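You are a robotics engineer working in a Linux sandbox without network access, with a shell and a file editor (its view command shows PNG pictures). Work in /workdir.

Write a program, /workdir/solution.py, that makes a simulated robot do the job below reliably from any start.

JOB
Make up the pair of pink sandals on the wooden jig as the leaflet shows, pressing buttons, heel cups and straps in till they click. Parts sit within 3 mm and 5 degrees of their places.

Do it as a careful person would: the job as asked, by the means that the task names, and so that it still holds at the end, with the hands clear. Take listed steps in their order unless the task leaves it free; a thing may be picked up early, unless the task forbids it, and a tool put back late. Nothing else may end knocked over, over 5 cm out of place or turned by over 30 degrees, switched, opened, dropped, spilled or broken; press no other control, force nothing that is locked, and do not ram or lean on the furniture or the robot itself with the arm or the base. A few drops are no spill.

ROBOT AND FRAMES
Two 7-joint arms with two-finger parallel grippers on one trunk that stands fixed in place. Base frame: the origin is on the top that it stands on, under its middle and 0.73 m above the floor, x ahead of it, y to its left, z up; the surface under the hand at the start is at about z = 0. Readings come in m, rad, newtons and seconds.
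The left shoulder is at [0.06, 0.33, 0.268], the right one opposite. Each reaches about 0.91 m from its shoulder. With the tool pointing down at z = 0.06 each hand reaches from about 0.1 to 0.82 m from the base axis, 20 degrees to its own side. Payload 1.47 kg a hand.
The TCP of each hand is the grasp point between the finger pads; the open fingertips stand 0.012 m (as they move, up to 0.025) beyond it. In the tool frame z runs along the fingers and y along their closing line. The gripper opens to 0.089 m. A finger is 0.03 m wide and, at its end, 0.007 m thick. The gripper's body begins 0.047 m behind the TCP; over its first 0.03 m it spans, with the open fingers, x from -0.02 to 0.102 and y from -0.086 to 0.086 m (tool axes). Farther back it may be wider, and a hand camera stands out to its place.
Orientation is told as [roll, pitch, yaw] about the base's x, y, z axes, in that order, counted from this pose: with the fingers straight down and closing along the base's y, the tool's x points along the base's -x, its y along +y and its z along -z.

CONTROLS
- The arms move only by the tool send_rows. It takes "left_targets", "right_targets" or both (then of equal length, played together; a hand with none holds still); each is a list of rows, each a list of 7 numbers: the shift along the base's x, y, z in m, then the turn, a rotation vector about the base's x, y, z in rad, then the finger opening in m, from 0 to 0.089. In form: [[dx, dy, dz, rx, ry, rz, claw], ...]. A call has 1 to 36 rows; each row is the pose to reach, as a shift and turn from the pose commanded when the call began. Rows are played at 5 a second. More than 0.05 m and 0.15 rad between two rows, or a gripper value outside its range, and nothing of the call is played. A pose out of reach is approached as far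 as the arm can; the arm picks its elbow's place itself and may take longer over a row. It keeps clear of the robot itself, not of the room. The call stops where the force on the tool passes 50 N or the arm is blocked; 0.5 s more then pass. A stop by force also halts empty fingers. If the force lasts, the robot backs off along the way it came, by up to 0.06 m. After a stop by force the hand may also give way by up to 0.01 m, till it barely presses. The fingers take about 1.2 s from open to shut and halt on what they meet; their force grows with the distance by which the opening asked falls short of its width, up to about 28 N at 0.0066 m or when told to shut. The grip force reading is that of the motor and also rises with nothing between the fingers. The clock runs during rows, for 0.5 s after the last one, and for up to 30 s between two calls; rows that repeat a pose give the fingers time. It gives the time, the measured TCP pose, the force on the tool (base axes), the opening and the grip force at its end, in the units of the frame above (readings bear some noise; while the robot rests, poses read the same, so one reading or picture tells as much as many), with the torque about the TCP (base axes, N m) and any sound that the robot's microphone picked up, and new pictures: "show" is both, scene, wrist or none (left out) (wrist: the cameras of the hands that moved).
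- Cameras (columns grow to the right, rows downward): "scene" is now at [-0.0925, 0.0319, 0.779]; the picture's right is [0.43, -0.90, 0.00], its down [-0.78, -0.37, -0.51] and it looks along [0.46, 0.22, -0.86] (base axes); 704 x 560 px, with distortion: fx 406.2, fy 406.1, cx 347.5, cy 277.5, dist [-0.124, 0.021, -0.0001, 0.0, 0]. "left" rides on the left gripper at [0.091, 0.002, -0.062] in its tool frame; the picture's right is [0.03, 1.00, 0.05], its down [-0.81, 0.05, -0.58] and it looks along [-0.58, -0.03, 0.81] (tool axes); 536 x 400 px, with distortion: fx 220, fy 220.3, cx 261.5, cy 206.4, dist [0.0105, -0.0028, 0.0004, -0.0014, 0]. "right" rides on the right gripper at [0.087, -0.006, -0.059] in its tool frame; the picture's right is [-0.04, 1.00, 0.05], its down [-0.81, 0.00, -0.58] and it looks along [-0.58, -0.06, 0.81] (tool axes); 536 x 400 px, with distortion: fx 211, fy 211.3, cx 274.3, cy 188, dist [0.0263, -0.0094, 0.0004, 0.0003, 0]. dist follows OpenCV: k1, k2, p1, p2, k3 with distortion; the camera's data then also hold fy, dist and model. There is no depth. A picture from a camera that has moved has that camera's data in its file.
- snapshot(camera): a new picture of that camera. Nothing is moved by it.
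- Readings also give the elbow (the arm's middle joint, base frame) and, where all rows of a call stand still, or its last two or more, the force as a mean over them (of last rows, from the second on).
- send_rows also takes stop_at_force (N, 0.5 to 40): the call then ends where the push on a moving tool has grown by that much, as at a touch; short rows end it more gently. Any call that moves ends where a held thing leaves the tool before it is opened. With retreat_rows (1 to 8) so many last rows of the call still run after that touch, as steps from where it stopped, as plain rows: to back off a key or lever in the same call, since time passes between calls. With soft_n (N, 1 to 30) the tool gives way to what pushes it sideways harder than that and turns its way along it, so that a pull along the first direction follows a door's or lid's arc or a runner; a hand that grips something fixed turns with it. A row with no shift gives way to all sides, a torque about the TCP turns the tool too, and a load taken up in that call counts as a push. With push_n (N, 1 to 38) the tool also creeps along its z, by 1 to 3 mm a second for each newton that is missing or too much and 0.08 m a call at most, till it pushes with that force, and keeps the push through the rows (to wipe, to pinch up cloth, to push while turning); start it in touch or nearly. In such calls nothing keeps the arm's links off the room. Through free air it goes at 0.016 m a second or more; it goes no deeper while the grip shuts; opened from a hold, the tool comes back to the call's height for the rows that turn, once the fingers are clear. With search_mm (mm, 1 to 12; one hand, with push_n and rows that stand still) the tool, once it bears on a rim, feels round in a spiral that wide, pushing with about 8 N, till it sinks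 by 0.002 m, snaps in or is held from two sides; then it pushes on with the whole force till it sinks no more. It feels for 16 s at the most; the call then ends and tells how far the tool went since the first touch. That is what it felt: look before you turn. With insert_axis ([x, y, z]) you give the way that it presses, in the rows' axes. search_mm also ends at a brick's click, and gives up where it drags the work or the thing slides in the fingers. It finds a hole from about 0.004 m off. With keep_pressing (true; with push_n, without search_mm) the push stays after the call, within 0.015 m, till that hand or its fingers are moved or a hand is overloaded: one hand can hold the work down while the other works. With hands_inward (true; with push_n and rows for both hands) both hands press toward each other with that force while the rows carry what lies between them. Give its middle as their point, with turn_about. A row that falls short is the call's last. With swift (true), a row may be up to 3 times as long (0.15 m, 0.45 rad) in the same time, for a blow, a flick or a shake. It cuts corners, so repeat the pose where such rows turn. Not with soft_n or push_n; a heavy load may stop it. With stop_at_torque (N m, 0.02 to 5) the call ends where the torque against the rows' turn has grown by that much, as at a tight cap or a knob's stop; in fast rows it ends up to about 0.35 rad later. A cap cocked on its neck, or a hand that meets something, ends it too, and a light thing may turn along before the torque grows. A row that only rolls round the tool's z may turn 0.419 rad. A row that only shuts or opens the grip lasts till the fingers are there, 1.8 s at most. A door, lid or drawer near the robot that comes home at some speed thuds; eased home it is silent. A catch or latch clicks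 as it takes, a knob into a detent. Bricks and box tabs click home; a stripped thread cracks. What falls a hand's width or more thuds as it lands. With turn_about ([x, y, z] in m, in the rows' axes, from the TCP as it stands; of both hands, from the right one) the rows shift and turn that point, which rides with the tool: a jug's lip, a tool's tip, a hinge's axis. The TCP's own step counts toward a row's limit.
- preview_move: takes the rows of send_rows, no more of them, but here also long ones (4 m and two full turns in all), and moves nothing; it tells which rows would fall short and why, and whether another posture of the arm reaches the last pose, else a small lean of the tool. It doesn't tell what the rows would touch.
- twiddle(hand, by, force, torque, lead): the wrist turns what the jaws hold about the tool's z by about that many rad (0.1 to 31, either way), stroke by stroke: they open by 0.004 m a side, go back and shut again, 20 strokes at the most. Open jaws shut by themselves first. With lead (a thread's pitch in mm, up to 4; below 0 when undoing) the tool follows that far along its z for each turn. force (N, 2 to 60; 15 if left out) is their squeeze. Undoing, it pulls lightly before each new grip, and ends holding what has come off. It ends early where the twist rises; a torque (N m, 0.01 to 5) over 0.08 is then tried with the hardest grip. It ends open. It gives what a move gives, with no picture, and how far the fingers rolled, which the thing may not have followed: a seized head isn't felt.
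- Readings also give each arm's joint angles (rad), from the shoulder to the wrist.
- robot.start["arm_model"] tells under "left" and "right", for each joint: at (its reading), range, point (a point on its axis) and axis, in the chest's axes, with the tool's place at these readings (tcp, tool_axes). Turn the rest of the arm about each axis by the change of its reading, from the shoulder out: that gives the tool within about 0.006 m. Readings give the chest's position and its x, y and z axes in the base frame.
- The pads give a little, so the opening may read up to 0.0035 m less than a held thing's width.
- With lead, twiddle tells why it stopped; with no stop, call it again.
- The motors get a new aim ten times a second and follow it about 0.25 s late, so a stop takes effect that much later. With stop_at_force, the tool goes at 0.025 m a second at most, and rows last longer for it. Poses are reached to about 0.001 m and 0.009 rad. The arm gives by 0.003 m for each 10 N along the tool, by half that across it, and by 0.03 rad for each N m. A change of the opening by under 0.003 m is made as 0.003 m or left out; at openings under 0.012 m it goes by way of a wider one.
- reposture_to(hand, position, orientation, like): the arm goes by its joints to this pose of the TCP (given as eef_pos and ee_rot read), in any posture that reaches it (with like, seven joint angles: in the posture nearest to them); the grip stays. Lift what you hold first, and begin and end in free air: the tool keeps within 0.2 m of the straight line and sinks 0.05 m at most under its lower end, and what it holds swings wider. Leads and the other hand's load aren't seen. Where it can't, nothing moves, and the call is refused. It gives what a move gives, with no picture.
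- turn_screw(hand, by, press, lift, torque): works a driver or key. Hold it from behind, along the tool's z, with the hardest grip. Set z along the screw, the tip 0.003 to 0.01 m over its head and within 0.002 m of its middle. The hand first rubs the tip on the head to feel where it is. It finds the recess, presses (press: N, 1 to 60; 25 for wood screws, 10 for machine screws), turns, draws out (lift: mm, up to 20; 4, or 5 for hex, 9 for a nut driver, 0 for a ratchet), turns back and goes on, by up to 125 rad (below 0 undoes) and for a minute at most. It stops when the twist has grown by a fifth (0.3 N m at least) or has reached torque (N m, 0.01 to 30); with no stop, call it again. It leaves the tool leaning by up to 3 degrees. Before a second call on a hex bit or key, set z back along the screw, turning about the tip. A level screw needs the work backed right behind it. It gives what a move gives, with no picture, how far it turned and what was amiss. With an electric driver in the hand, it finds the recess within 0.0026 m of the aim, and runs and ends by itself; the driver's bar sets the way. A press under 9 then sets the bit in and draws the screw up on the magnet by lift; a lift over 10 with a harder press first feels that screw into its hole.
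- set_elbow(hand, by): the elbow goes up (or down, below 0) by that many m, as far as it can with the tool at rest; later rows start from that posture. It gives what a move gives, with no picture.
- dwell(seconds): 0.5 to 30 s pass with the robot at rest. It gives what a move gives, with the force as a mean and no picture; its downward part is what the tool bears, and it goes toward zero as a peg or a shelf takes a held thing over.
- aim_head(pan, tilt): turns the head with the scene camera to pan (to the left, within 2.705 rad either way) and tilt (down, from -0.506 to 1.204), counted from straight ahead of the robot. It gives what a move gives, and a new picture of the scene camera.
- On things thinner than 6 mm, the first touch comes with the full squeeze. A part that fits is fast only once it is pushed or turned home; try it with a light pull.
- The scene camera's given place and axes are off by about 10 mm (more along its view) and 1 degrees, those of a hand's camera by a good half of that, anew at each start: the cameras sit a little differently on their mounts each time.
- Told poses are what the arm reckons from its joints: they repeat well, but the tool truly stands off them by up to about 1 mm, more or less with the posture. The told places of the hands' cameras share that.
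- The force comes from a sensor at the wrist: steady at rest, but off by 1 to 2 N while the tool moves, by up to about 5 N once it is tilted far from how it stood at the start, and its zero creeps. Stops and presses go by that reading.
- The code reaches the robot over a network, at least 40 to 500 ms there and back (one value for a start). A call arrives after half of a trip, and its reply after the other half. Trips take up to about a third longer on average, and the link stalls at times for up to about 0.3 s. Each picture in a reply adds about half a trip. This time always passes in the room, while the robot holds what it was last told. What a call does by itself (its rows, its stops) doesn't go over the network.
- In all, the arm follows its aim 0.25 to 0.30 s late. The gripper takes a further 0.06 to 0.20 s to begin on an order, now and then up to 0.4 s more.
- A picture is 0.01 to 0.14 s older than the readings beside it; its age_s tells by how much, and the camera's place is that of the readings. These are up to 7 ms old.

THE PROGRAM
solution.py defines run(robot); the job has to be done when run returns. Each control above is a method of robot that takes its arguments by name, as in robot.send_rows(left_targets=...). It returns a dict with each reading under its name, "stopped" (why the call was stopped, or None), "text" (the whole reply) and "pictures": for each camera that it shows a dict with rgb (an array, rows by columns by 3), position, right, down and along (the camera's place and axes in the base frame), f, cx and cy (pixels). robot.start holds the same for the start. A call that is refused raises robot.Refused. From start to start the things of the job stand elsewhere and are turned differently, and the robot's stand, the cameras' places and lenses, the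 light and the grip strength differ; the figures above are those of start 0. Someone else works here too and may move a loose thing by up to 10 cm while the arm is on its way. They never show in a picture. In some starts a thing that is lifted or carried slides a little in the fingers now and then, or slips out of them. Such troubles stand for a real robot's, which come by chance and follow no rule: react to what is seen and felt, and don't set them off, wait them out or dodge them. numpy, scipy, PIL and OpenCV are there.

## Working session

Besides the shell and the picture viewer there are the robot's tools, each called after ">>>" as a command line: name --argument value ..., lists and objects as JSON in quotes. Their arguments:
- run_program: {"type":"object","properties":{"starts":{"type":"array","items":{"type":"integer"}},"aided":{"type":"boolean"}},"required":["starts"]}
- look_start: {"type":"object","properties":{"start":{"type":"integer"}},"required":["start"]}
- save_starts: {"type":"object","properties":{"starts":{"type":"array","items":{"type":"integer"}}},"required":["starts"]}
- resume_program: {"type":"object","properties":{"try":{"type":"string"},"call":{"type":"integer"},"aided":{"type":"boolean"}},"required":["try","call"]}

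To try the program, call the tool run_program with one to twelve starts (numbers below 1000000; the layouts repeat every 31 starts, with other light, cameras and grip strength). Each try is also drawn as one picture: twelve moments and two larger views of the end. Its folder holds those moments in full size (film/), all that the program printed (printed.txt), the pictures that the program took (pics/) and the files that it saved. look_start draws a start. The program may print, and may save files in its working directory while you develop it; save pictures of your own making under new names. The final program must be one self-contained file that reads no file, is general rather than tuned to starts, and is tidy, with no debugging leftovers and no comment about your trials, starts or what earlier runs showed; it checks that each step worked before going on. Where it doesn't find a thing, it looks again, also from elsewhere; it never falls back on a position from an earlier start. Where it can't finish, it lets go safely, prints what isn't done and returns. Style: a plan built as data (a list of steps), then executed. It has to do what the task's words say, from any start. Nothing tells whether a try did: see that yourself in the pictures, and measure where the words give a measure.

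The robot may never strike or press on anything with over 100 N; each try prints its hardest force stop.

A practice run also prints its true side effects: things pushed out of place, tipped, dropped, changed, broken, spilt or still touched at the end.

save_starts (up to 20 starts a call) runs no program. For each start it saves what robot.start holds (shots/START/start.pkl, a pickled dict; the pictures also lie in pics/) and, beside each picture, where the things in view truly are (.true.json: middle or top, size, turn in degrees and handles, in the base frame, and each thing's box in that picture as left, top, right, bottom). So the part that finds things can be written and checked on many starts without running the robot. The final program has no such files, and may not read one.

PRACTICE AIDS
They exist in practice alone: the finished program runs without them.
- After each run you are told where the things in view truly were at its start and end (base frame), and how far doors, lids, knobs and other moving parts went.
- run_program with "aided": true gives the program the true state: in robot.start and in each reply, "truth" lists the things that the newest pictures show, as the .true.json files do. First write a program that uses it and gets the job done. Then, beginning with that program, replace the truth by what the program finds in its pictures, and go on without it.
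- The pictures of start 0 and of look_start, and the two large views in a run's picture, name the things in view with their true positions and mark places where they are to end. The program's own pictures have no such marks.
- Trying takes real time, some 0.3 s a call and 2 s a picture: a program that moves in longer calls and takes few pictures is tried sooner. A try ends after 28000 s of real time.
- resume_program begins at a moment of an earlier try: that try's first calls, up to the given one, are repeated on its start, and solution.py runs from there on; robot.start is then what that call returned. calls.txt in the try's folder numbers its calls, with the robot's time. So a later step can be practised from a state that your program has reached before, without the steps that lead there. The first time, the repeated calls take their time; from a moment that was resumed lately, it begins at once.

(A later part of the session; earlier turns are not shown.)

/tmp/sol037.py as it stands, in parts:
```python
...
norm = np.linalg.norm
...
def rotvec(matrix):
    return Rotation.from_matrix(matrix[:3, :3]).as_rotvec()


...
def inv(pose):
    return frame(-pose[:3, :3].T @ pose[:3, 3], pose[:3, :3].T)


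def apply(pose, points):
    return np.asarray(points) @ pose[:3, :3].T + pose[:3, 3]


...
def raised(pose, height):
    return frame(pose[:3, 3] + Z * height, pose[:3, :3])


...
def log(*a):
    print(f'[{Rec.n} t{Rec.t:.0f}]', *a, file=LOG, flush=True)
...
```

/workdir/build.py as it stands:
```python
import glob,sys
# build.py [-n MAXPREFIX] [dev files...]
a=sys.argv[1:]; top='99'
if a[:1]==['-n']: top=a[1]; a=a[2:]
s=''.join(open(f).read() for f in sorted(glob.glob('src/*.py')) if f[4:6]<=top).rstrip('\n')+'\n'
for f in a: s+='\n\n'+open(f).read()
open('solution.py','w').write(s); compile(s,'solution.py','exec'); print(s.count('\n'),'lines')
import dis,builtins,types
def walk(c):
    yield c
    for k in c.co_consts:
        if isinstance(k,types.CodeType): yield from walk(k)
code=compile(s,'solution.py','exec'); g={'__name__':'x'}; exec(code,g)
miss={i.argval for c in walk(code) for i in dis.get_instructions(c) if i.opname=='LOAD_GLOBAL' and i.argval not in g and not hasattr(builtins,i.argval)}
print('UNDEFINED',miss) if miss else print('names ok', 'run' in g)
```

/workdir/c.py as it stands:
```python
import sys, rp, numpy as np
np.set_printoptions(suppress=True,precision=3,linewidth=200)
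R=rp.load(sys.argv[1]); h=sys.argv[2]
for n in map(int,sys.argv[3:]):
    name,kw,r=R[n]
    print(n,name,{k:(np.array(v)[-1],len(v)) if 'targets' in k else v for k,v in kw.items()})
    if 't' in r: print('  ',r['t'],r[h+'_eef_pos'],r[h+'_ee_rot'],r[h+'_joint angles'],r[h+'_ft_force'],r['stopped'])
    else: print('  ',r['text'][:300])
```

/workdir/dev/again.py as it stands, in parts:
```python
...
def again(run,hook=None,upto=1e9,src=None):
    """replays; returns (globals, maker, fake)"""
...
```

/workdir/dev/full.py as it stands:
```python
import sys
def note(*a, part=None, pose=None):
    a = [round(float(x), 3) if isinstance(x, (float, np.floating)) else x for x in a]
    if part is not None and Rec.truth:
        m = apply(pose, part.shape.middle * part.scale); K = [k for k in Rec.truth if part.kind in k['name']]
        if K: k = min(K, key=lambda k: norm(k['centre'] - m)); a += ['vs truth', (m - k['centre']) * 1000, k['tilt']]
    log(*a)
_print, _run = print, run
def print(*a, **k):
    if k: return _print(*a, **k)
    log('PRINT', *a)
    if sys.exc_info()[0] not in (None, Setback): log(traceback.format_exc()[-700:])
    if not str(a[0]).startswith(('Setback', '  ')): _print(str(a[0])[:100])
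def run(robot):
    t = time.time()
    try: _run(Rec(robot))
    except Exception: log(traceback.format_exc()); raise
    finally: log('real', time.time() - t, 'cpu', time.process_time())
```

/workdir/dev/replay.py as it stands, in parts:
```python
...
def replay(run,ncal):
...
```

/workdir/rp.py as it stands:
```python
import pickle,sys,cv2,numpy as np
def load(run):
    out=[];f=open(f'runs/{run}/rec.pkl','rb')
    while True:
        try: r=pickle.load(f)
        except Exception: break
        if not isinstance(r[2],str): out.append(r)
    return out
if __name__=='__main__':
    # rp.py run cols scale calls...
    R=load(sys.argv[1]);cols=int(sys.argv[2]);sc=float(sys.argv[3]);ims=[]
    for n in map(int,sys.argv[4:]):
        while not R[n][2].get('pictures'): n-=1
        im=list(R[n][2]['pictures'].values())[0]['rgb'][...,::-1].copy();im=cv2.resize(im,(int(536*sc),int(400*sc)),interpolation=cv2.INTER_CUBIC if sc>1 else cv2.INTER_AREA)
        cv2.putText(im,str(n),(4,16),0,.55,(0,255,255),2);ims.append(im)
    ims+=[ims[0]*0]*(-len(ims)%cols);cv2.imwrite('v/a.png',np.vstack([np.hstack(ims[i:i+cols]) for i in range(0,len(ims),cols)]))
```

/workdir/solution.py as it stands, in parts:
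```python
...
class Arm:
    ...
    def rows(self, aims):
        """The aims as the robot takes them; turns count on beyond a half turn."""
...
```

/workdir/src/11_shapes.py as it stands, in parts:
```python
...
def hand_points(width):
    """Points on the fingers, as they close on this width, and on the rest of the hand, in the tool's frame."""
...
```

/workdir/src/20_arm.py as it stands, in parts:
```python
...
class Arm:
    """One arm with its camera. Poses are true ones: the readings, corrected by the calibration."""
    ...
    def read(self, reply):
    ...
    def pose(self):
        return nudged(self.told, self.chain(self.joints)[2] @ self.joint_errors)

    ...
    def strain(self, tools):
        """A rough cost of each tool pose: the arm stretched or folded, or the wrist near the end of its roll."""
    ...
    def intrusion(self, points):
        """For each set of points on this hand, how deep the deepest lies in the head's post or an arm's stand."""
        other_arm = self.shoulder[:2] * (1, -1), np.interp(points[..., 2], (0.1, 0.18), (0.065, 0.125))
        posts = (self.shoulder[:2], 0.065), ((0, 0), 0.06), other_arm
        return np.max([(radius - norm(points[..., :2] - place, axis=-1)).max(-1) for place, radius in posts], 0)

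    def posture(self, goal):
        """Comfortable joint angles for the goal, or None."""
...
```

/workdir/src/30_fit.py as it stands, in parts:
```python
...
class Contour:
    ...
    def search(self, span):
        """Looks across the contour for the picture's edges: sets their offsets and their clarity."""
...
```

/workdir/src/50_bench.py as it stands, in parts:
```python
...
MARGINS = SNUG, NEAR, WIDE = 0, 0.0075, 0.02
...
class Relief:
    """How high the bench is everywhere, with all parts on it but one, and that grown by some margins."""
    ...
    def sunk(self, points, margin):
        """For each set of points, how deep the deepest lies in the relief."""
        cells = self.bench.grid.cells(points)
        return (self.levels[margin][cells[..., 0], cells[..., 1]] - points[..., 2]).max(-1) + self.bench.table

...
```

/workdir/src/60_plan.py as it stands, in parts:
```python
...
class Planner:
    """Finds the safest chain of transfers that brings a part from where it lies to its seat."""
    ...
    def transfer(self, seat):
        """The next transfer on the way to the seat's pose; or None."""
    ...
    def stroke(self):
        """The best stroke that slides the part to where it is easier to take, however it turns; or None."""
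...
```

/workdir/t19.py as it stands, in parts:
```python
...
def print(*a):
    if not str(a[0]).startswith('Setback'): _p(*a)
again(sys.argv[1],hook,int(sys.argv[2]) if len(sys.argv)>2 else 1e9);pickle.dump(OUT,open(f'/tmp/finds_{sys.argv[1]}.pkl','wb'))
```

View /workdir/v/a.png

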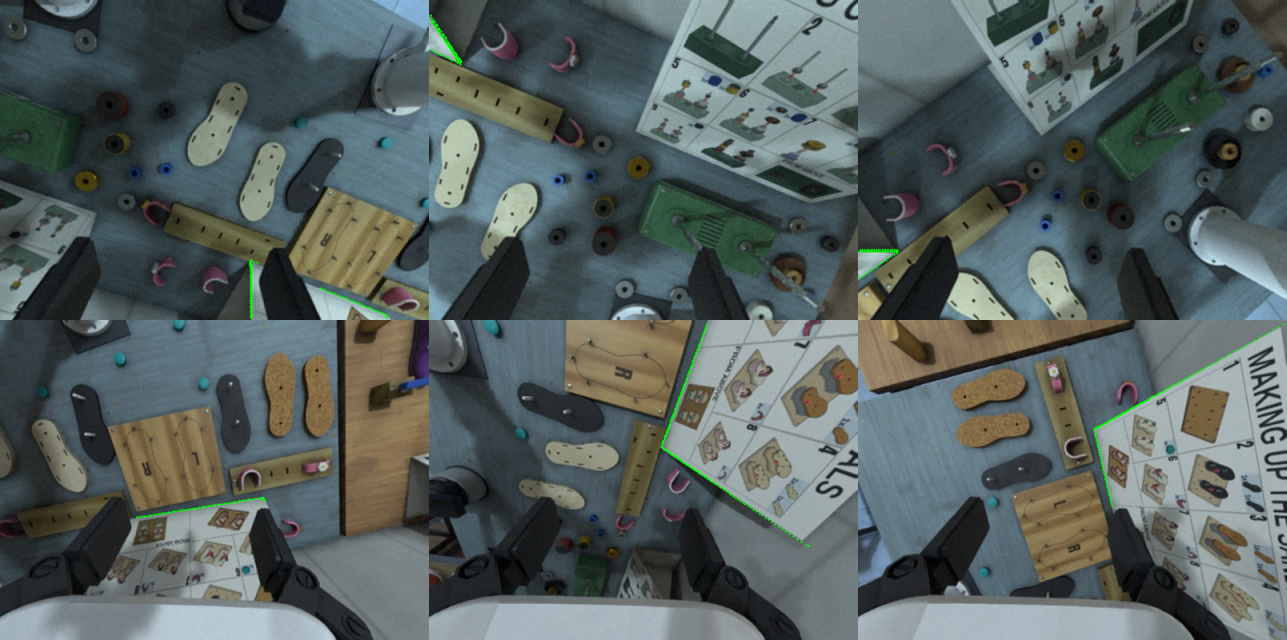

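```bash
cd /workdir && python lg.py 052_start139 174 200 | cut -c1-130 | grep -v route;  python rp.py 052_start139 3 .8 169 185 200 590 655 668; python - <<'E'
from rp import load
R=load('052_start139')
for n in (168,171,581): print(n,R[n][2]['right_eef_pos'],R[n][2]['left_eef_pos'],R[n][2]['left_wrist_torque'],[l for l in R[n][2]['text'].split('\n') if not l.startswith(('t:','left_','right_','chest','head'))])
import numpy as np
print(np.round(R[171][1]['left_targets'],3)[-8:])
print(np.round(R[581][1]['left_targets'],3)[-5:],R[579][2]['left_eef_pos'])
E
```

```text
188 ===== place the outsole of the right sandal
188 transfer outsole left True 1.787 [0.34 0.25 0.03] [0.42 0.31 0.01] 0.057 20.513 0.026
191 confirm outsole 0.774 235 [0.31 0.24 -0.39 0.05 0.24 5.95] vs truth [-0.43 0.64 -0.85] 21
195 down [0.28 -0.63 0.12 -3.61 0.82 -1.24] [-0.4 -0.4 -0.8]
197 grip 57.395 47.6 [-0.6 -0.8 0.]
200 held outsole 0.762 0.768 [0.27 0.81 0.07 9.47 13.98 12.75]
168 [0.4201, -0.3299, 0.3199] [0.3928, 0.5688, 0.056] [0.0, 0.07, 0.02] ["left joints allow a turn about the tool's z of: [4.887, -1.92]"]
171 [0.42, -0.3299, 0.3199] [0.3707, 0.2473, 0.1132] [0.41, 0.05, 0.35] ["left joints allow a turn about the tool's z of: [4.014, -2.793]", 'stops so far: 1, the hardest at 57 N', 'stopped in row 20 (left hand): the force on the tool passed its limit at 57 N (the readings are from after the stop); the commanded pose is now the measured one']
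581 [0.4154, -0.3826, 0.3196] [0.6788, 0.5986, 0.1571] [0.13, 0.17, 0.08] ["left joints allow a turn about the tool's z of: [4.014, -2.443]", 'stops so far: 2, the hardest at 57 N', 'stopped in row 20 (left hand): the force on the tool passed its limit at 53 N (the readings are from after the stop); the commanded pose is now the measured one']
[[-1.600e-02 -2.280e-01  7.400e-02  1.000e-03  0.000e+00 -1.754e+00
   4.600e-02]
 [-1.900e-02 -2.430e-01  7.600e-02  1.000e-03  0.000e+00 -1.894e+00
   4.600e-02]
 [-2.300e-02 -2.580e-01  7.800e-02  1.000e-03 -0.000e+00 -2.034e+00
   4.600e-02]
 [-1.200e-02 -2.740e-01  6.400e-02  1.000e-03 -0.000e+00 -2.174e+00
   4.600e-02]
 [-1.800e-02 -2.880e-01  6.600e-02  1.000e-03 -0.000e+00 -2.313e+00
   4.600e-02]
 [-2.400e-02 -3.020e-01  6.800e-02  1.000e-03 -0.000e+00 -2.453e+00
   4.600e-02]
 [-1.900e-02 -3.190e-01  5.800e-02  1.000e-03 -0.000e+00 -2.593e+00
   4.600e-02]
 [-8.000e-03 -3.380e-01  4.000e-02  1.000e-03 -1.000e-03 -2.733e+00
   4.600e-02]]
[[ 0.285  0.268  0.024 -0.005  0.002 -1.89   0.078]
 [ 0.3    0.274  0.008 -0.005  0.002 -1.89   0.078]
 [ 0.315  0.28  -0.008 -0.005  0.002 -1.89   0.078]
 [ 0.329  0.287 -0.024 -0.005  0.002 -1.89   0.078]
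 [ 0.344  0.293 -0.04  -0.005  0.002 -1.89   0.078]] [0.3708, 0.3151, 0.123]
```

View /workdir/v/a.png

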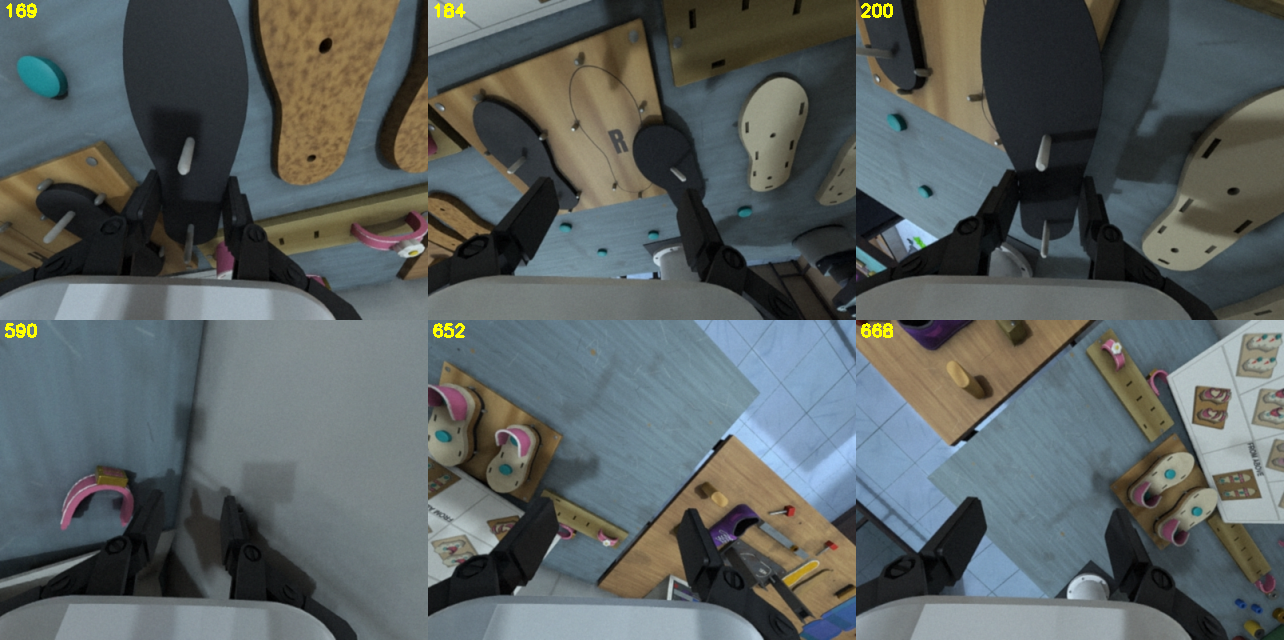

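```bash
cd /workdir && export OMP_NUM_THREADS=1; sed -n 101,140p src/11_shapes.py; cat > t70.py <<'E'
exec(open('dev/again.py').read())
_p=print
def print(*a):
    if not str(a[0]).startswith('Setback'): _p(*a)
RUN=sys.argv[1]
def hook(F):
    Arm.__getstate__=lambda s:{k:v for k,v in s.__dict__.items() if k!='robot'}
    global find_leaflet
    fl=find_leaflet
    def f2(views,jig):
        global L
        L=fl(views,jig);print(F.n,L.score,L.scale,(inv(jig.pose)@L.pose)[:3,3]*1000,rotvec(inv(jig.pose)@L.pose)*1000);return L
    find_leaflet=f2
    c=Arm.cruise
    def c2(self,legs,pace):
        if F.n+1 in map(int,sys.argv[2:]):
            import gc;M=[o for o in gc.get_objects() if isinstance(o,Maker)][0]
            pickle.dump((M.bench,M.arms,M.hold,self,legs,L,self.aims(legs,pace)),open(f'/tmp/cr{F.n+1}.pkl','wb'))
        return c(self,legs,pace)
    Arm.cruise=c2
again(RUN,hook,int(sys.argv[-1]))
E
python t70.py 052_start139 171 581 583 587; cat > t71.py <<'E'
exec(open('dev/replay.py').read())
for n in sys.argv[1:]:
    bench,arms,hold,arm,legs,L,aims=pickle.load(open(f'/tmp/cr{n}.pkl','rb'));R=Relief(bench,hold and hold.part);P=np.vstack(hand_points(arm.claw))
    for a in aims[-5:]:
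        q=apply(inv(a),L.skin);r=norm(q[:,:2],axis=1);k=np.argmin(r+(q[:,2]>-.08))
        print(n,a[:3,3]*1000,[round(R.sunk(apply(a,P),m)*1000) for m in MARGINS],q[k]*1000,hold and round(R.sunk(apply(a@inv(hold.grip),hold.part.shape.skin*hold.part.scale),NEAR)*1000))
E
python t71.py 171 581 587
```

```text
WIDE_OPEN = 0.089
PLAY = 5 * MM  # between a part and each finger that is about to close on it


def fingertip(opening):
    """How far beyond the TCP the fingers end: they swing forward on their links as they close."""
    return np.sqrt(0.055 ** 2 - (opening / 2 - 0.009) ** 2) - 0.030


def hand_shape(opening):
    """What the gripper hides from its own camera, in the tool's frame."""
    tip, inner = fingertip(opening) / MM, opening / MM / 2
    lofts = [("unseen", [oblong(0, 0, -44, 44, 70), oblong(0, 0, -70, 70, 100), oblong(0, 0, -130, 80, 110)])]
    for sign in (1, -1):
        profile = (tip + 1.5, 0, 8), (tip - 18, 0, 10), (tip - 30, 0, 17), (tip - 52, 0, 35), (tip - 68, -20, 35)
        finger = [oblong(0, sign * (inner + (a + b) / 2), z, 33, b - a + 1) for z, a, b in profile]
        lofts.append(("unseen", finger + [oblong(0, sign * 35, -95, 33, 60)]))
    return Shape(lofts)


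def hand_points(width):
    """Points on the fingers, as they close on this width, and on the rest of the hand, in the tool's frame."""
    tip, inner, play = fingertip(width) / MM, width / MM / 2, PLAY / MM

    def section(back, thickness, across, along):
        return [(x, sign * (inner + y), tip - back) for sign in (1, -1)
                for y in np.linspace(play + thickness, 1, across) for x in np.linspace(-15, 15, along)]

    fingers = section(0, 7.5, 4, 9) + section(8, 8.5, 3, 3) + section(18, 10, 3, 3) + section(30, 17, 3, 3)
    body = section(41, 28, 2, 3) + section(52, 41, 3, 3) + section(68, 41, 1, 3)
    body += oblong(0, 0, -47, 40, 60) + oblong(0, 0, -72, 60, 100) + oblong(0, 0, -100, 40, 130)
    body += [point for z in (-95, -130, -170, -210, -250, -295) for point in circle(0, 0, z, 42, 8)]
    body += oblong(93, 0, -48, 26, 32) + oblong(103, 0, -72, 36, 32) + [(93, 0, -45), (70, 0, -75)]
    return np.array(fingers) * MM, np.array(body) * MM


53 0.6371808531882514 1.0134523532320747 [139.63  16.44   0.  ] [  0.46  -3.44 -55.69]
106 0.6609144963158229 1.0138557769024092 [139.63  16.31   0.  ] [  0.07  -0.5  -55.66]
171 [380.75 294.94 120.11] [-84, -84, -73] [227.33 168.67 -82.86] -72
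171 [375.08 280.47 122.18] [-86, -86, -75] [257.62 122.7  -80.76] -74
171 [368.77 266.44 124.24] [-89, -77, -77] [283.72  69.65 -83.89] -76
171 [373.8  249.7  113.95] [-78, -67, -67] [276.71  35.88 -85.54] -66
171 [384.96 230.4   96.37] [-61, -61, -61] [253.11 -22.85 -81.97] -48
581 [656.46 583.15 147.02] [52, 65, 88] [-14.07  84.49 -80.95] None
581 [671.19 589.4  131.02] [87, 104, 115] [-27.45  72.92 -87.09] None
581 [685.92 595.64 115.02] [120, 126, 153] [-24.36  44.94 -86.67] None
581 [700.65 601.89  99.02] [-85, 136, 863] [ -36.41   34.29 -102.59] None
581 [715.38 608.14  83.02] [879, 890, 901] [ -48.45   23.63 -118.51] None
587 [651.79 583.12 196.27] [-7, 7, 34] [-14.95   8.28 120.83] None
587 [667.95 589.59 167.92] [40, 58, 73] [ -4.44  83.65 -80.41] None
587 [683.88 595.94 139.57] [95, 97, 124] [ -17.13   71.86 -108.77] None
587 [699.59 602.17 111.23] [-97, 124, 851] [-36.12  35.43 -90.4 ] None
587 [715.16 608.31  82.88] [880, 891, 901] [ -48.52   23.82 -118.67] None
```

```bash
cd /workdir; grep -n "" runs/052_start139/calls.txt | sed -n 168,173p | cut -c1-100; python - <<'E'
from rp import load
R=load('052_start139');rows=R[171][1]['left_targets']
open('solution.py','w').write(f'''import cv2,numpy as np
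def run(robot):
    r=robot.send_rows(left_targets={rows[:17]},show="both")
    print(r["stopped"],r["left_ft_force"],r["left_wrist_torque"],r["left_ee_rot"])
    a=r["pictures"]["scene"]["rgb"];b=cv2.resize(r["pictures"]["left"]["rgb"],(750,560))
    cv2.imwrite("x.png",np.hstack([a,b])[...,::-1])
''')
E
```

```text
168:168 230.4 s send_rows
169:169 230.6 s snapshot
170:170 231.2 s preview_move
171:171 236.2 s send_rows
172:172 236.5 s preview_move
173:173 237.6 s send_rows
```

>>> resume_program --try "052_start139" --call 170 --aided true

```text
start 139: the program ran to its end; ended at 236 s after 1 calls; force stops 0; side effects: sa outsole r is still touched; picture: runs/053_start139/film.png
truly, at the start (base frame, m): left black outsole middle [0.372, 0.558, 0.017], turned -6.0 degrees; left cork midsole middle [0.4, 0.769, 0.005], turned -5.0 degrees; left cream footbed middle [0.237, -0.007, 0.003], turned -13.0 degrees; right black outsole middle [0.289, 0.228, 0.017], turned -12.0 degrees; right cork midsole middle [0.368, 0.678, 0.005], turned 167.0 degrees; right cream footbed middle [0.329, 0.121, 0.003], turned 0.0 degrees; teal cushion button middle [0.154, 0.5, 0.003], turned -151.0 degrees; teal cushion button middle [0.179, 0.352, 0.003], turned -172.0 degrees; pink heel cup middle [0.531, 0.547, 0.024], turned -8.0 degrees; pink buckle strap middle [0.723, 0.626, 0.008], turned -29.0 degrees; pink flower strap middle [0.56, 0.726, 0.024], turned -8.0 degrees; teal cushion button middle [0.282, 0.512, 0.003], turned -80.0 degrees; teal cushion button middle [0.185, 0.159, 0.003], turned -179.0 degrees; pink heel cup middle [0.584, 0.079, 0.02], turned 54.0 degrees; pink buckle strap middle [0.445, -0.093, 0.008], turned 149.0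 degrees; pink flower strap middle [0.596, -0.045, 0.008], turned 76.0 degrees
truly, at the end (base frame, m): left black outsole middle [0.435, 0.432, 0.032], turned -8.0 degrees; left cork midsole middle [0.4, 0.769, 0.005], turned -5.0 degrees; left cream footbed middle [0.237, -0.007, 0.003], turned -13.0 degrees; right black outsole middle [0.405, 0.291, 0.103], turned 17.0 degrees; right cork midsole middle [0.368, 0.678, 0.005], turned 167.0 degrees; right cream footbed middle [0.329, 0.121, 0.003], turned 0.0 degrees; teal cushion button middle [0.154, 0.5, 0.003], turned -151.0 degrees; teal cushion button middle [0.179, 0.352, 0.003], turned -172.0 degrees; pink heel cup middle [0.531, 0.547, 0.024], turned -8.0 degrees; teal cushion button middle [0.282, 0.512, 0.003], turned -80.0 degrees; teal cushion button middle [0.185, 0.159, 0.003], turned -179.0 degrees; pink heel cup middle [0.584, 0.079, 0.02], turned 54.0 degrees; pink buckle strap middle [0.445, -0.093, 0.008], turned 149.0 degrees; pink flower strap middle [0.596, -0.045, 0.008], turned 76.0 degrees; sandal leaflet middle [0.661, 0.351, 0.131], turned -100.0 degrees; finisher leaflet middle [0.555, -0.438, 0.131], turned -98.0 degrees
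None [0.5, -0.1, -1.1] [0.02, 0.07, 0.01] [0.0, 0.002, -2.893]
```

View /workdir/runs/053_start139/x.png

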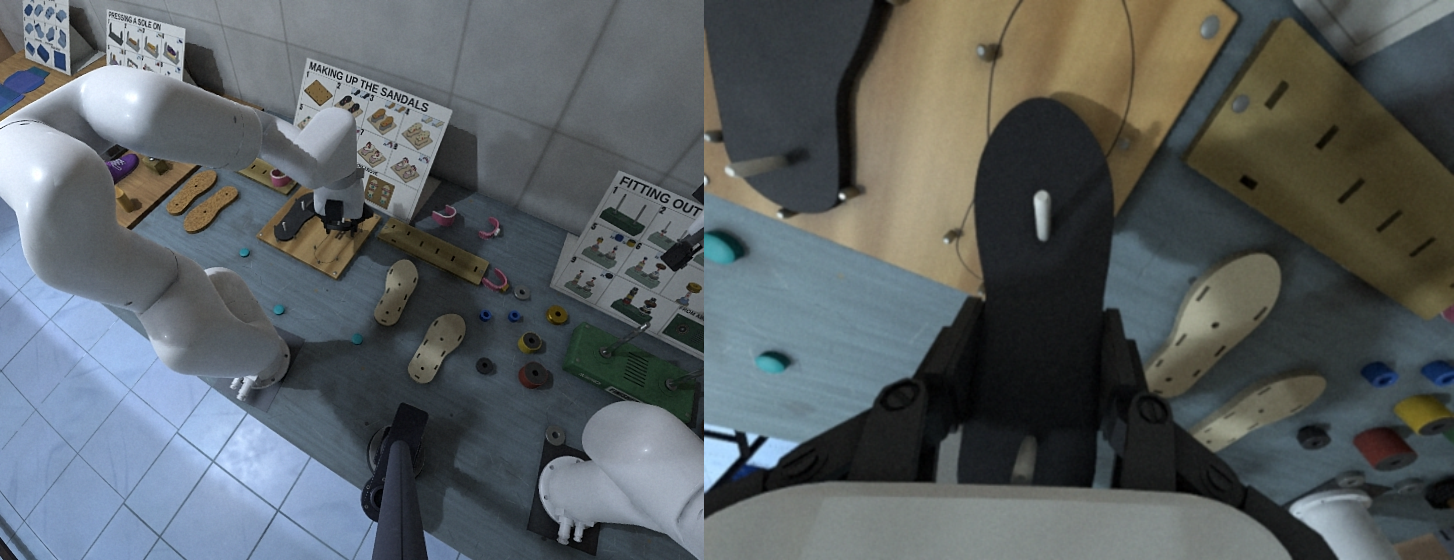

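```bash
cd /workdir && export OMP_NUM_THREADS=1; python build.py dev/rec.py dev/full.py; python lg.py 052_start139 885 1135 | cut -c1-130 | grep -v "route\|=====" ; sed -i 's/^again(sys.argv\[1\],hook,/again(sys.argv[1],hook,/' t19.py; cat > t72.py <<'E'
exec(open('dev/again.py').read())
_p=print
def print(*a):
    if not str(a[0]).startswith('Setback'): _p(*a)
RUN=sys.argv[1]
def hook(F):
    Arm.__getstate__=lambda s:{k:v for k,v in s.__dict__.items() if k!='robot'}
    t=Planner.transfer
    def tr(self,seat):
        if F.n>=int(sys.argv[2]): print(F.n,end=' ');pickle.dump((self.bench,self.arms,self.part,seat,self.mishaps),open(f'/tmp/stuck{F.n}.pkl','wb'))
        return t(self,seat)
    Planner.transfer=tr
again(RUN,hook,int(sys.argv[3]))
E
python t72.py 052_start139 880 920 & python t72.py 052_start161 500 525; wait;  python lg.py 052_start161 505 548 | cut -c1-150
```

```text
2062 lines
names ok True
885 held buckle strap 0.617 0.625 [0.02 0.13 -0.19 -0.57 -6.75 -4.05]
885 confirm footbed 0.821 209 [0.29 -0.05 0.06 -0. -0.01 0.57] vs truth [0.98 0.01 1.16] 0
890 push buckle strap 1.5 1.14 [-0.31 -0.57 1.14] [1.1 0.3 -0.9]
894 confirm buckle strap 0.678 159 [0.07 0.42 0.12 4.91 3.49 -14.21] vs truth [-0.1 0.99 0.34] 0
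894 seated 1.487 [-0.32 -0.09 1.26 7.37 6.33 -9.97]
899  > heard: snap
899 dab 1
900 transfer buckle strap left False 4.023 [0.44 -0.09 0.01] [0.36 0.17 0.01] 0.048 29.759 60.0
902  > the left wrist leant on something, up to 12 N
903 confirm buckle strap 0.009 187 [-0.65 -0.12 -0.01 0.19 -0.13 -1.01] vs truth [-67.69 149.27 0.34] 90
903 PRINT Setback: the buckle strap wasn't where it was expected
905  > the left wrist leant on something, up to 5 N
909  > the left wrist leant on something, up to 6 N | the force on the tool passed its limit at 57 N (the readings are from after 
917 PRINT Setback: the buckle strap leaves no room for a grip
919  > the left wrist leant on something, up to 26 N | the arm was blocked (hand on something outside)
921  > the left wrist leant on something, up to 55 N | the arm was blocked (hand on something outside)
923  > the left wrist leant on something, up to 58 N | the arm was blocked (hand on something outside)
925  > the left wrist leant on something, up to 14 N
933 PRINT Setback: the buckle strap leaves no room for a grip
941 PRINT Setback: the buckle strap leaves no room for a grip
949 PRINT Setback: the buckle strap leaves no room for a grip
1011 PRINT Setback: the leaflet isn't to be seen
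1011 PRINT Setback: the buckle strap leaves no room for a grip
1021 PRINT Setback: the buckle strap leaves no room for a grip
...
511  > heard: snap
511 dab 1
512 ===== place the button of the right sandal
512 transfer button left False 5.473 [0.16 0.36 0.] [0.33 0.57 -0.] 0.023 59.288 60.0
513 route 0.127 None 0.001
514  > the arm was blocked (arm near the robot's body)
514 PRINT Setback: the arm was blocked (arm near the robot's body)
514 ===== place the button of the right sandal
514 transfer button left False 6.323 [0.16 0.36 0.] [0.33 0.57 -0.] 0.023 59.288 60.0
516  > left hand would fall short: row 3 (row 3: the arm would meet the robot's body; short by 0.015 m and 0.0 rad; no clear posture reaches the last 
517  > left hand would fall short: row 3 (row 3: the arm would meet the robot's body; short by 0.014 m and 0.017 rad; no clear posture reaches the las
518 route 0.34 None 0.02
521  > left hand out of reach, approached as far as the arm can: row 1
522  > left hand would fall short: row 11 (row 11: the arm would meet the robot's body; short by 0.017 m and 0.017 rad; no clear posture reaches the l
523  > left hand would fall short: row 18 (row 18: the arm would meet the robot's body; short by 0.014 m and 0.035 rad; no clear posture reaches the l
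523 PRINT Setback: the left arm finds no way down
523 ===== place the button of the right sandal
523 transfer button left False 7.173 [0.16 0.36 0.] [0.33 0.57 -0.] 0.023 59.288 60.0
524  > left hand out of reach, approached as far as the arm can: row 1
525  > left hand would fall short: row 11 (row 11: the arm would meet the robot's body; short by 0.017 m and 0.017 rad; no clear posture reaches the l
526  > left hand would fall short: row 18 (row 18: the arm would meet the robot's body; short by 0.014 m and 0.035 rad; no clear posture reaches the l
527  > left hand out of reach, approached as far as the arm can: row 1
528 route 0.34 None 0.052
531  > left hand out of reach, approached as far as the arm can: row 1
532  > left hand would fall short: row 11 (row 11: the arm would meet the robot's body; short by 0.017 m and 0.017 rad; no clear posture reaches the l
533  > left hand would fall short: row 18 (row 18: the arm would meet the robot's body; short by 0.014 m and 0.035 rad; no clear posture reaches the l
533 PRINT Setback: the left arm finds no way down
533 ===== place the button of the right sandal
534  > left hand out of reach, approached as far as the arm can: row 1
535 route 0.339 None 0.052
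537  > left hand out of reach, approached as far as the arm can: row 6 (row 6: the arm would meet the robot's body; short by 0.008 m and 0.052 rad)
537 PRINT Setback: the arm fell short
537 ===== place the button of the right sandal
537 transfer button left False 8.023 [0.16 0.36 0.] [0.33 0.57 -0.] 0.023 59.288 60.0
538  > left hand would fall short: row 12 (row 12: the arm would meet the robot's body; short by 0.011 m and 0.0 rad; no clear posture reaches the las
539  > left hand would fall short: row 20 (row 20: the arm would meet the robot's body; short by 0.011 m and 0.017 rad; no clear posture reaches the l
540 route 0.34 None 0.001
543  > left hand out of reach, approached as far as the arm can: row 1
544  > left hand would fall short: row 11 (row 11: the arm would meet the robot's body; short by 0.017 m and 0.017 rad; no clear posture reaches the l
545  > left hand would fall short: row 18 (row 18: the arm would meet the robot's body; short by 0.014 m and 0.035 rad; no clear posture reaches the l
545 PRINT Setback: the left arm finds no way down
545 ===== place the button of the right sandal
546  > left hand out of reach, approached as far as the arm can: row 1
547 route 0.34 None 0.052Traceback (most recent call last):
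  File "/workdir/t72.py", line 13, in <module>
    again(RUN,hook,int(sys.argv[3]))
    ~~~~~^^^^^^^^^^^^^^^^^^^^^^^^^^^
  File "<string>", line 27, in again
  File "<string>", line 2012, in run
  File "<string>", line 2001, in attempt
  File "<string>", line 1763, in place
  File "/workdir/t72.py", line 10, in tr
    if F.n>=int(sys.argv[2]): print(F.n,end=' ');pickle.dump((self.bench,self.arms,self.part,seat,self.mishaps),open(f'/tmp/stuck{F.n}.pkl','wb'))
                              ~~~~~^^^^^^^^^^^^^
TypeError: print() got an unexpected keyword argument 'end'
Traceback (most recent call last):
  File "/workdir/t72.py", line 13, in <module>
    again(RUN,hook,int(sys.argv[3]))
    ~~~~~^^^^^^^^^^^^^^^^^^^^^^^^^^^
  File "<string>", line 27, in again
  File "<string>", line 2012, in run
  File "<string>", line 2001, in attempt
  File "<string>", line 1763, in place
  File "/workdir/t72.py", line 10, in tr
    if F.n>=int(sys.argv[2]): print(F.n,end=' ');pickle.dump((self.bench,self.arms,self.part,seat,self.mishaps),open(f'/tmp/stuck{F.n}.pkl','wb'))
                              ~~~~~^^^^^^^^^^^^^
TypeError: print() got an unexpected keyword argument 'end'
```

```bash
cd /workdir && export OMP_NUM_THREADS=1; sed -i "s/print(F.n,end=' ')/print(F.n)/" t72.py; python t72.py 052_start139 570 580 & python t72.py 052_start161 500 513; wait; cat > mv.py <<'E'
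# mv.py RUN from word..: when things moved
from rp import load
import sys,numpy as np
R=load(sys.argv[1]);seen={}
for n,(name,kw,r) in enumerate(R):
    if name!='snapshot': continue
    for k in r['truth']:
        if not any(w in k['name'] for w in sys.argv[3:]): continue
        L=seen.setdefault(k['name'],[]);m=[e for e in L if np.linalg.norm(np.subtract(e[0],k['centre']))<.006]
        if m: m[0][2]=n
        else: L.append([k['centre'],n,n,k['yaw']])
for k,L in seen.items():
    for e in L:
        if e[2]>=int(sys.argv[2]) and (e[0][1]<.0 or 'leaflet' in k or 'rack' in k): print(k,e)
E
python mv.py 052_start139 300 leaflet rack strap disc; python rp.py 052_start139 3 .8 806 812 903 909 917 930
```

```text
512
579
pink buckle strap [[0.445, -0.093, 0.008], 6, 779, 149.0]
pink buckle strap [[0.453, -0.103, 0.008], 783, 856, 93.0]
pink buckle strap [[0.478, -0.125, 0.008], 862, 894, -112.0]
pink buckle strap [[0.512, -0.242, 0.008], 903, 1131, 111.0]
pink flower strap [[0.596, -0.045, 0.008], 6, 766, 76.0]
pink flower strap [[0.609, -0.078, 0.008], 769, 894, 89.0]
pink flower strap [[0.605, -0.128, 0.008], 903, 1131, -164.0]
finisher leaflet [[0.555, -0.438, 0.131], 37, 880, -98.0]
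finisher leaflet [[0.552, -0.479, 0.131], 929, 1131, -96.0]
brass burnishing disc [[0.414, -0.242, 0.006], 37, 827, -96.0]
brass burnishing disc [[0.423, -0.287, 0.006], 903, 907, -91.0]
brass burnishing disc [[0.421, -0.294, 0.006], 913, 1131, -85.0]
sandal leaflet [[0.661, 0.351, 0.131], 74, 317, -100.0]
sandal leaflet [[0.653, 0.363, 0.143], 679, 700, -109.0]
sandal leaflet [[0.652, 0.355, 0.143], 713, 757, -109.0]
sandal leaflet [[0.643, 0.343, 0.157], 766, 766, -108.0]
sandal leaflet [[0.422, 0.079, 0.143], 769, 775, 10.0]
sandal leaflet [[0.41, 0.045, 0.147], 779, 779, 30.0]
sandal leaflet [[0.458, 0.032, 0.145], 783, 827, 19.0]
sandal leaflet [[0.446, 0.032, 0.143], 847, 856, 27.0]
sandal leaflet [[0.468, 0.018, 0.145], 862, 880, 39.0]
sandal leaflet [[0.234, -0.198, 0.157], 907, 907, -10.0]
sandal leaflet [[0.16, -0.166, 0.152], 961, 980, 0.0]
sandal leaflet [[0.064, -0.154, 0.177], 1057, 1057, 19.0]
sandal leaflet [[0.066, -0.155, 0.158], 1074, 1074, 16.0]
```

View /workdir/v/a.png

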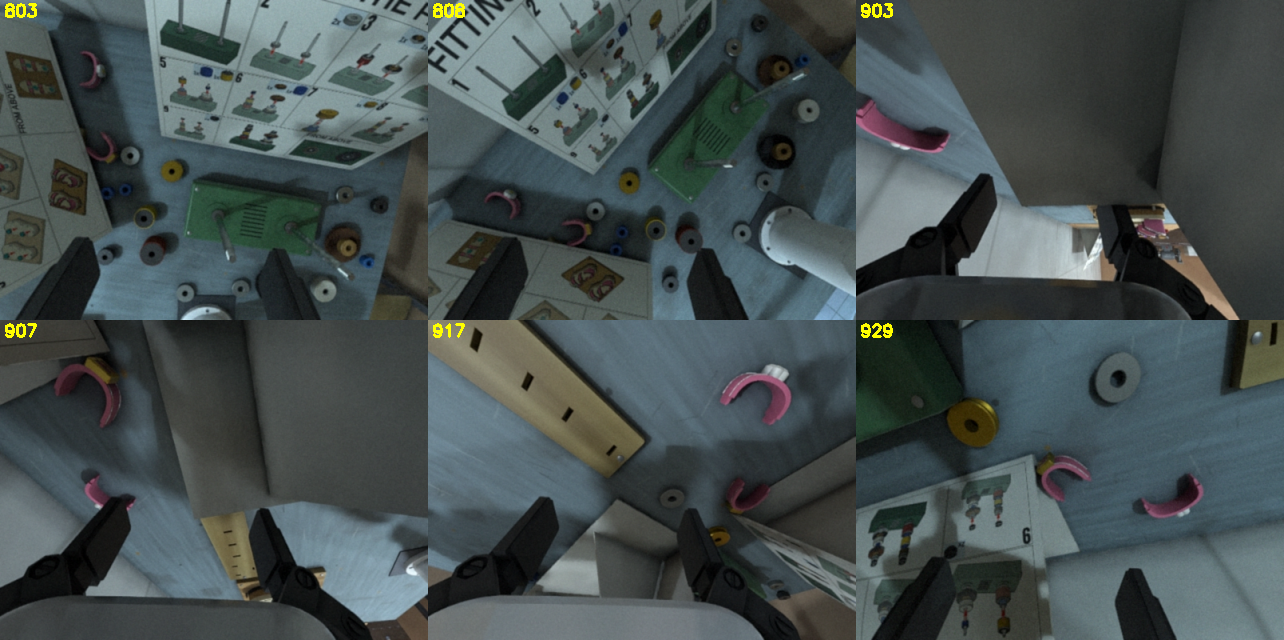

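```bash
cd /workdir && export OMP_NUM_THREADS=1; python c.py 052_start161 left 514 537 670 | cut -c1-200; python c.py 052_start161 right 664 666 | cut -c1-260; python lg.py 052_start161 650 700 | grep -v "=====\|route" | cut -c1-130 | head -12; cat > t73.py <<'E'
exec(open('dev/replay.py').read())
def note(*a,**k): pass
bench,arms,part,seat,mis=pickle.load(open(f'/tmp/stuck{sys.argv[1]}.pkl','rb'))
def show(arm,t,w):
    b=hand_points(w)[1]
    print(arm.name,'p',t[:3,3],'x',t[:3,0],'z',t[:3,2],'q',arm.posture(t),'intr',[round(arm.intrusion(apply(raised(t,h),hand_points(w)[1]))*1000) for h,w in ((0,w),(.06,w),(.06,w+.02))],'strain',round(arm.strain(t),2))
for i in range(4):
    P=Planner(bench,arms,part,mis);t=P.transfer(seat)
    if not t: break
    print(round(t.cost,2),t.final,end=' ');show(t.arm,t.pose@t.grip,t.width);mis.append((t.arm,t.pose@t.grip))
s=P.stroke()
if s: print('stroke',s.cost,s.last[:3,3]);show(s.arm,s.first,0)
E
python t73.py 512
```

```text
514 send_rows {'left_targets': (array([-0.183,  0.052, -0.012,  0.261,  1.683,  2.955,  0.053]), 27)}
   602.9 [0.185, 0.4183, 0.0847] [0.014, 1.031, 1.571] [-2.773, -1.136, 1.662, 2.536, 0.845, 2.059, 2.569] [0.4, -0.9, -0.2] stopped in row 27 (left hand): the arm was blocked (arm near the robot's bo
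537 send_rows {'left_targets': (array([-0.122,  0.025, -0.053, -0.087,  0.092, -0.851,  0.044]), 6)}
   648.1 [0.1807, 0.3286, 0.087] [0.869, -0.002, 1.971] [2.199, 0.15, -2.417, 2.742, 0.201, 1.391, -1.567] [0.1, -0.7, -0.7] None
670 send_rows {'left_targets': (array([-0.14 , -0.252, -0.235, -0.598,  0.665, -0.713,  0.044]), 10)}
   850.7 [0.1932, 0.3399, 0.0948] [0.838, -0.005, 1.95] [0.021, -0.131, -0.269, 2.709, 0.073, 1.391, -1.464] [0.6, -0.4, -0.7] stopped in row 10 (left hand): the arm was blocked (arm near the robot's 
664 send_rows {'right_targets': (array([-0.249,  0.735, -0.233,  0.621,  0.182,  2.171,  0.053]), 22)}
   834.0 [0.1714, 0.3624, 0.087] [-0.012, -0.522, 2.988] [1.059, 1.147, 0.461, 0.81, 0.103, 1.295, 1.4] [0.7, 0.4, 0.4] None
666 preview_move {'right_targets': (array([-0.003,  0.   , -0.06 , -0.   ,  0.001,  0.001,  0.053]), 2)}
   right hand would fall short: row 1, 2 (row 1: the arm would meet the robot's body; short by 0.018 m and 0.0 rad; another posture of the arm reaches the last pose)
650 stock -0.003 175.093 Counter() []
650 transfer button left False 6.179 [0.16 0.36 0.] [0.33 0.57 -0.] 0.023 60.289 60.0
651  > left hand out of reach, approached as far as the arm can: row 1
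652  > left hand would fall short: row 33 (row 33: the arm would meet the robot's body; short by 0.019 m and 0.087 rad; no clear p
653  > left hand would fall short: row 32 (row 32: the arm would meet the robot's body; short by 0.016 m and 0.035 rad; no clear p
654  > left hand out of reach, approached as far as the arm can: row 1
655  > left hand would fall short: 1-2 ( joint 1 at its end (1 is at the shoulder); short by 0.037 m and 0.0 rad; another posture 
656  > left hand would fall short: 1-4 ( joint 1 at its end (1 is at the shoulder); short by 0.034 m and 0.087 rad; another postur
656 PRINT Setback: the left arm finds no way up
656 transfer button right False 7.009 [0.16 0.36 0.] [0.37 0.2 -0.] 0.023 30.005 30.0
657  > left hand out of reach, approached as far as the arm can: row 1
665 confirm button 0.909 27 [-1.65 0.14 0.03 0.21 0.74 -0.] vs truth [-2.15 -0.04 -0.58] 0
5.47 False left p [0.16 0.38 0.02] x [ 0.   -0.51  0.86] z [ 0.   -0.86 -0.51] q [-1.62  0.24  0.42  2.78  0.28  1.14 -2.98] intr [-13, -13, -9] strain 0.11
6.32 False left p [0.16 0.38 0.02] x [ 0.   -0.51  0.86] z [ 0.   -0.86 -0.51] q [-1.62  0.24  0.42  2.78  0.28  1.14 -2.98] intr [-13, -13, -9] strain 0.11
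7.17 False left p [0.16 0.38 0.02] x [ 0.   -0.51  0.86] z [ 0.   -0.86 -0.51] q [-1.62  0.24  0.42  2.78  0.28  1.14 -2.98] intr [-13, -13, -9] strain 0.11
8.02 False left p [0.16 0.38 0.02] x [ 0.   -0.51  0.86] z [ 0.   -0.86 -0.51] q [-1.62  0.24  0.42  2.78  0.28  1.14 -2.98] intr [-13, -13, -9] strain 0.11
stroke 0.8606949357583079 [0.18 0.41 0.03]
left p [0.18 0.33 0.03] x [ 0.34 -0.94  0.  ] z [-0.72 -0.26 -0.64] q [-0.22  0.12  0.01  2.75  0.11  1.14 -1.53] intr [-39, -39, -32] strain 0.05
```

```bash
cd /workdir && python - <<'E'
import glob,re,numpy as np
for f in sorted(glob.glob('runs/0[2-5]*/log.txt')):
    L=open(f).read().split('\n')
    for i,l in enumerate(L):
        m=re.search(r'\[(\d+) t.*transfer (.*?) (left|right) (\w+) ([\d.]+) \[(.*?)\].*\] (.*)',l)
        if m:
            p=np.array(m[6].split(),float);d=min(np.hypot(p[0]-.06,p[1]-s) for s in (.33,-.33))
            if d<.128 and '161' not in f:
                nxt=next((x for x in L[i+1:] if 'Setback' in x or ' grip ' in x),'')
                print(f[5:-8].replace('_start','_'),m[1],m[2][:6],m[3][0],m[5][:3],p[:2],round(d,3),[round(float(x)) for x in m[7].split()[1:]],'ok' if ' grip ' in nxt else nxt[-45:])
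E
grep -h "no clear posture" runs/05*/log.txt | head -3; python - <<'E'
from rp import load
R=load('052_start161')
for n in (516,522,655): print(R[n][2]['text'],list(R[n][2]))
E
```

```text
024_93 485 heel c r 4.1 [0.15 0.28] 0.103 [29, 30] ck: the heel cup wasn't where it was expected
024_97 369 button l 4.1 [0.07 0.22] 0.11 [30, 30] ok
024_98 406 button r 4.1 [0.16 0.28] 0.112 [30, 30] ok
024_99 554 button l 3.8 [0.16 0.36] 0.104 [28, 30] ok
032_102 369 button r 3.5 [0.18 0.3 ] 0.124 [30, 30] ok
032_102 414 button l 3.5 [0.17 0.37] 0.117 [30, 30] ok
032_103 373 button r 4.0 [0.16 0.3 ] 0.104 [30, 30] on or something beside it stopped the fingers
032_103 400 button l 4.2 [0.16 0.3 ] 0.104 [30, 30] ok
032_103 441 button l 8.8 [0.17 0.3 ] 0.114 [60, 30] PRINT Setback: the left arm finds no way down
032_103 446 button r 9.1 [0.17 0.3 ] 0.114 [60, 30] ok
034_108 387 button r 4.2 [0.18 0.35] 0.122 [30, 30] ok
034_109 466 button r 3.6 [0.15 0.24] 0.127 [30, 30] ok
036_111 357 button l 4.4 [0.03 0.21] 0.124 [45, 45] Setback: it found no way there; nothing moved
036_111 361 button l 5.2 [0.03 0.21] 0.124 [45, 45] ok
036_114 304 button l 5.1 [0.13 0.43] 0.122 [44, 45] ok
037_117 364 button l 3.7 [0.09 0.21] 0.124 [30, 30] ok
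037_145 286 button l 5.1 [0.13 0.43] 0.122 [45, 45] ck: the left arm can't get down to the button
037_145 291 button l 5.4 [0.13 0.43] 0.122 [45, 45] ok
037_145 319 button l 5.8 [0.13 0.43] 0.122 [45, 45] ok
037_145 343 button l 5.8 [0.13 0.43] 0.122 [45, 45] ok
051_133 410 button r 4.4 [0.18 0.3 ] 0.124 [30, 30] ok
051_133 472 button r 4.6 [0.17 0.37] 0.117 [29, 30] ok
051_134 378 button l 5.3 [0.16 0.3 ] 0.104 [60, 60] ); the commanded pose is now the measured one
051_134 380 button r 5.7 [0.16 0.3 ] 0.104 [30, 30] ok
051_140 363 button r 3.7 [0.15 0.24] 0.127 [30, 30] ok
051_148 347 button r 4.1 [0.09 0.21] 0.124 [30, 30] ok
051_176 336 button l 5.6 [0.13 0.43] 0.122 [45, 45] ok
052_139 455 button r 4.6 [0.18 0.35] 0.122 [29, 30] ok
052_155 573 heel c r 4.5 [0.15 0.28] 0.103 [30, 30] ok
052_159 397 button l 6.0 [0.07 0.22] 0.11 [45, 45] ok
052_160 330 button r 4.2 [0.16 0.28] 0.112 [30, 30] ok
[86 t116]   > left hand would fall short: row 19 (row 19: the arm would meet the other arm; short by 0.015 m and 0.07 rad; no clear posture reaches the last pose from here; it does with the tool turned by [0.07, -0
[87 t116]   > left hand would fall short: row 20 (row 20: the arm would meet the other arm; short by 0.011 m and 0.052 rad; no clear posture reaches the last pose from here; it does with the tool turned by [0.07, -
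[91 t123]   > left hand would fall short: row 8 (row 8: the arm would meet the other arm; short by 0.018 m and 0.0 rad; no clear posture reaches the last pose from here; it does with the tool turned by [0.07, -0.24
left hand would fall short: row 3 (row 3: the arm would meet the robot's body; short by 0.015 m and 0.0 rad; no clear posture reaches the last pose from here) ['stopped', 'text', 'left hand would fall short', 'truth', 'pictures']
left hand would fall short: row 11 (row 11: the arm would meet the robot's body; short by 0.017 m and 0.017 rad; no clear posture reaches the last pose from here) ['stopped', 'text', 'left hand would fall short', 'truth', 'pictures']
left hand would fall short: row 1, 2 (row 1: joint 1 at its end (1 is at the shoulder); short by 0.037 m and 0.0 rad; another posture of the arm reaches the last pose) ['stopped', 'text', 'left hand would fall short', 'truth', 'pictures']
```

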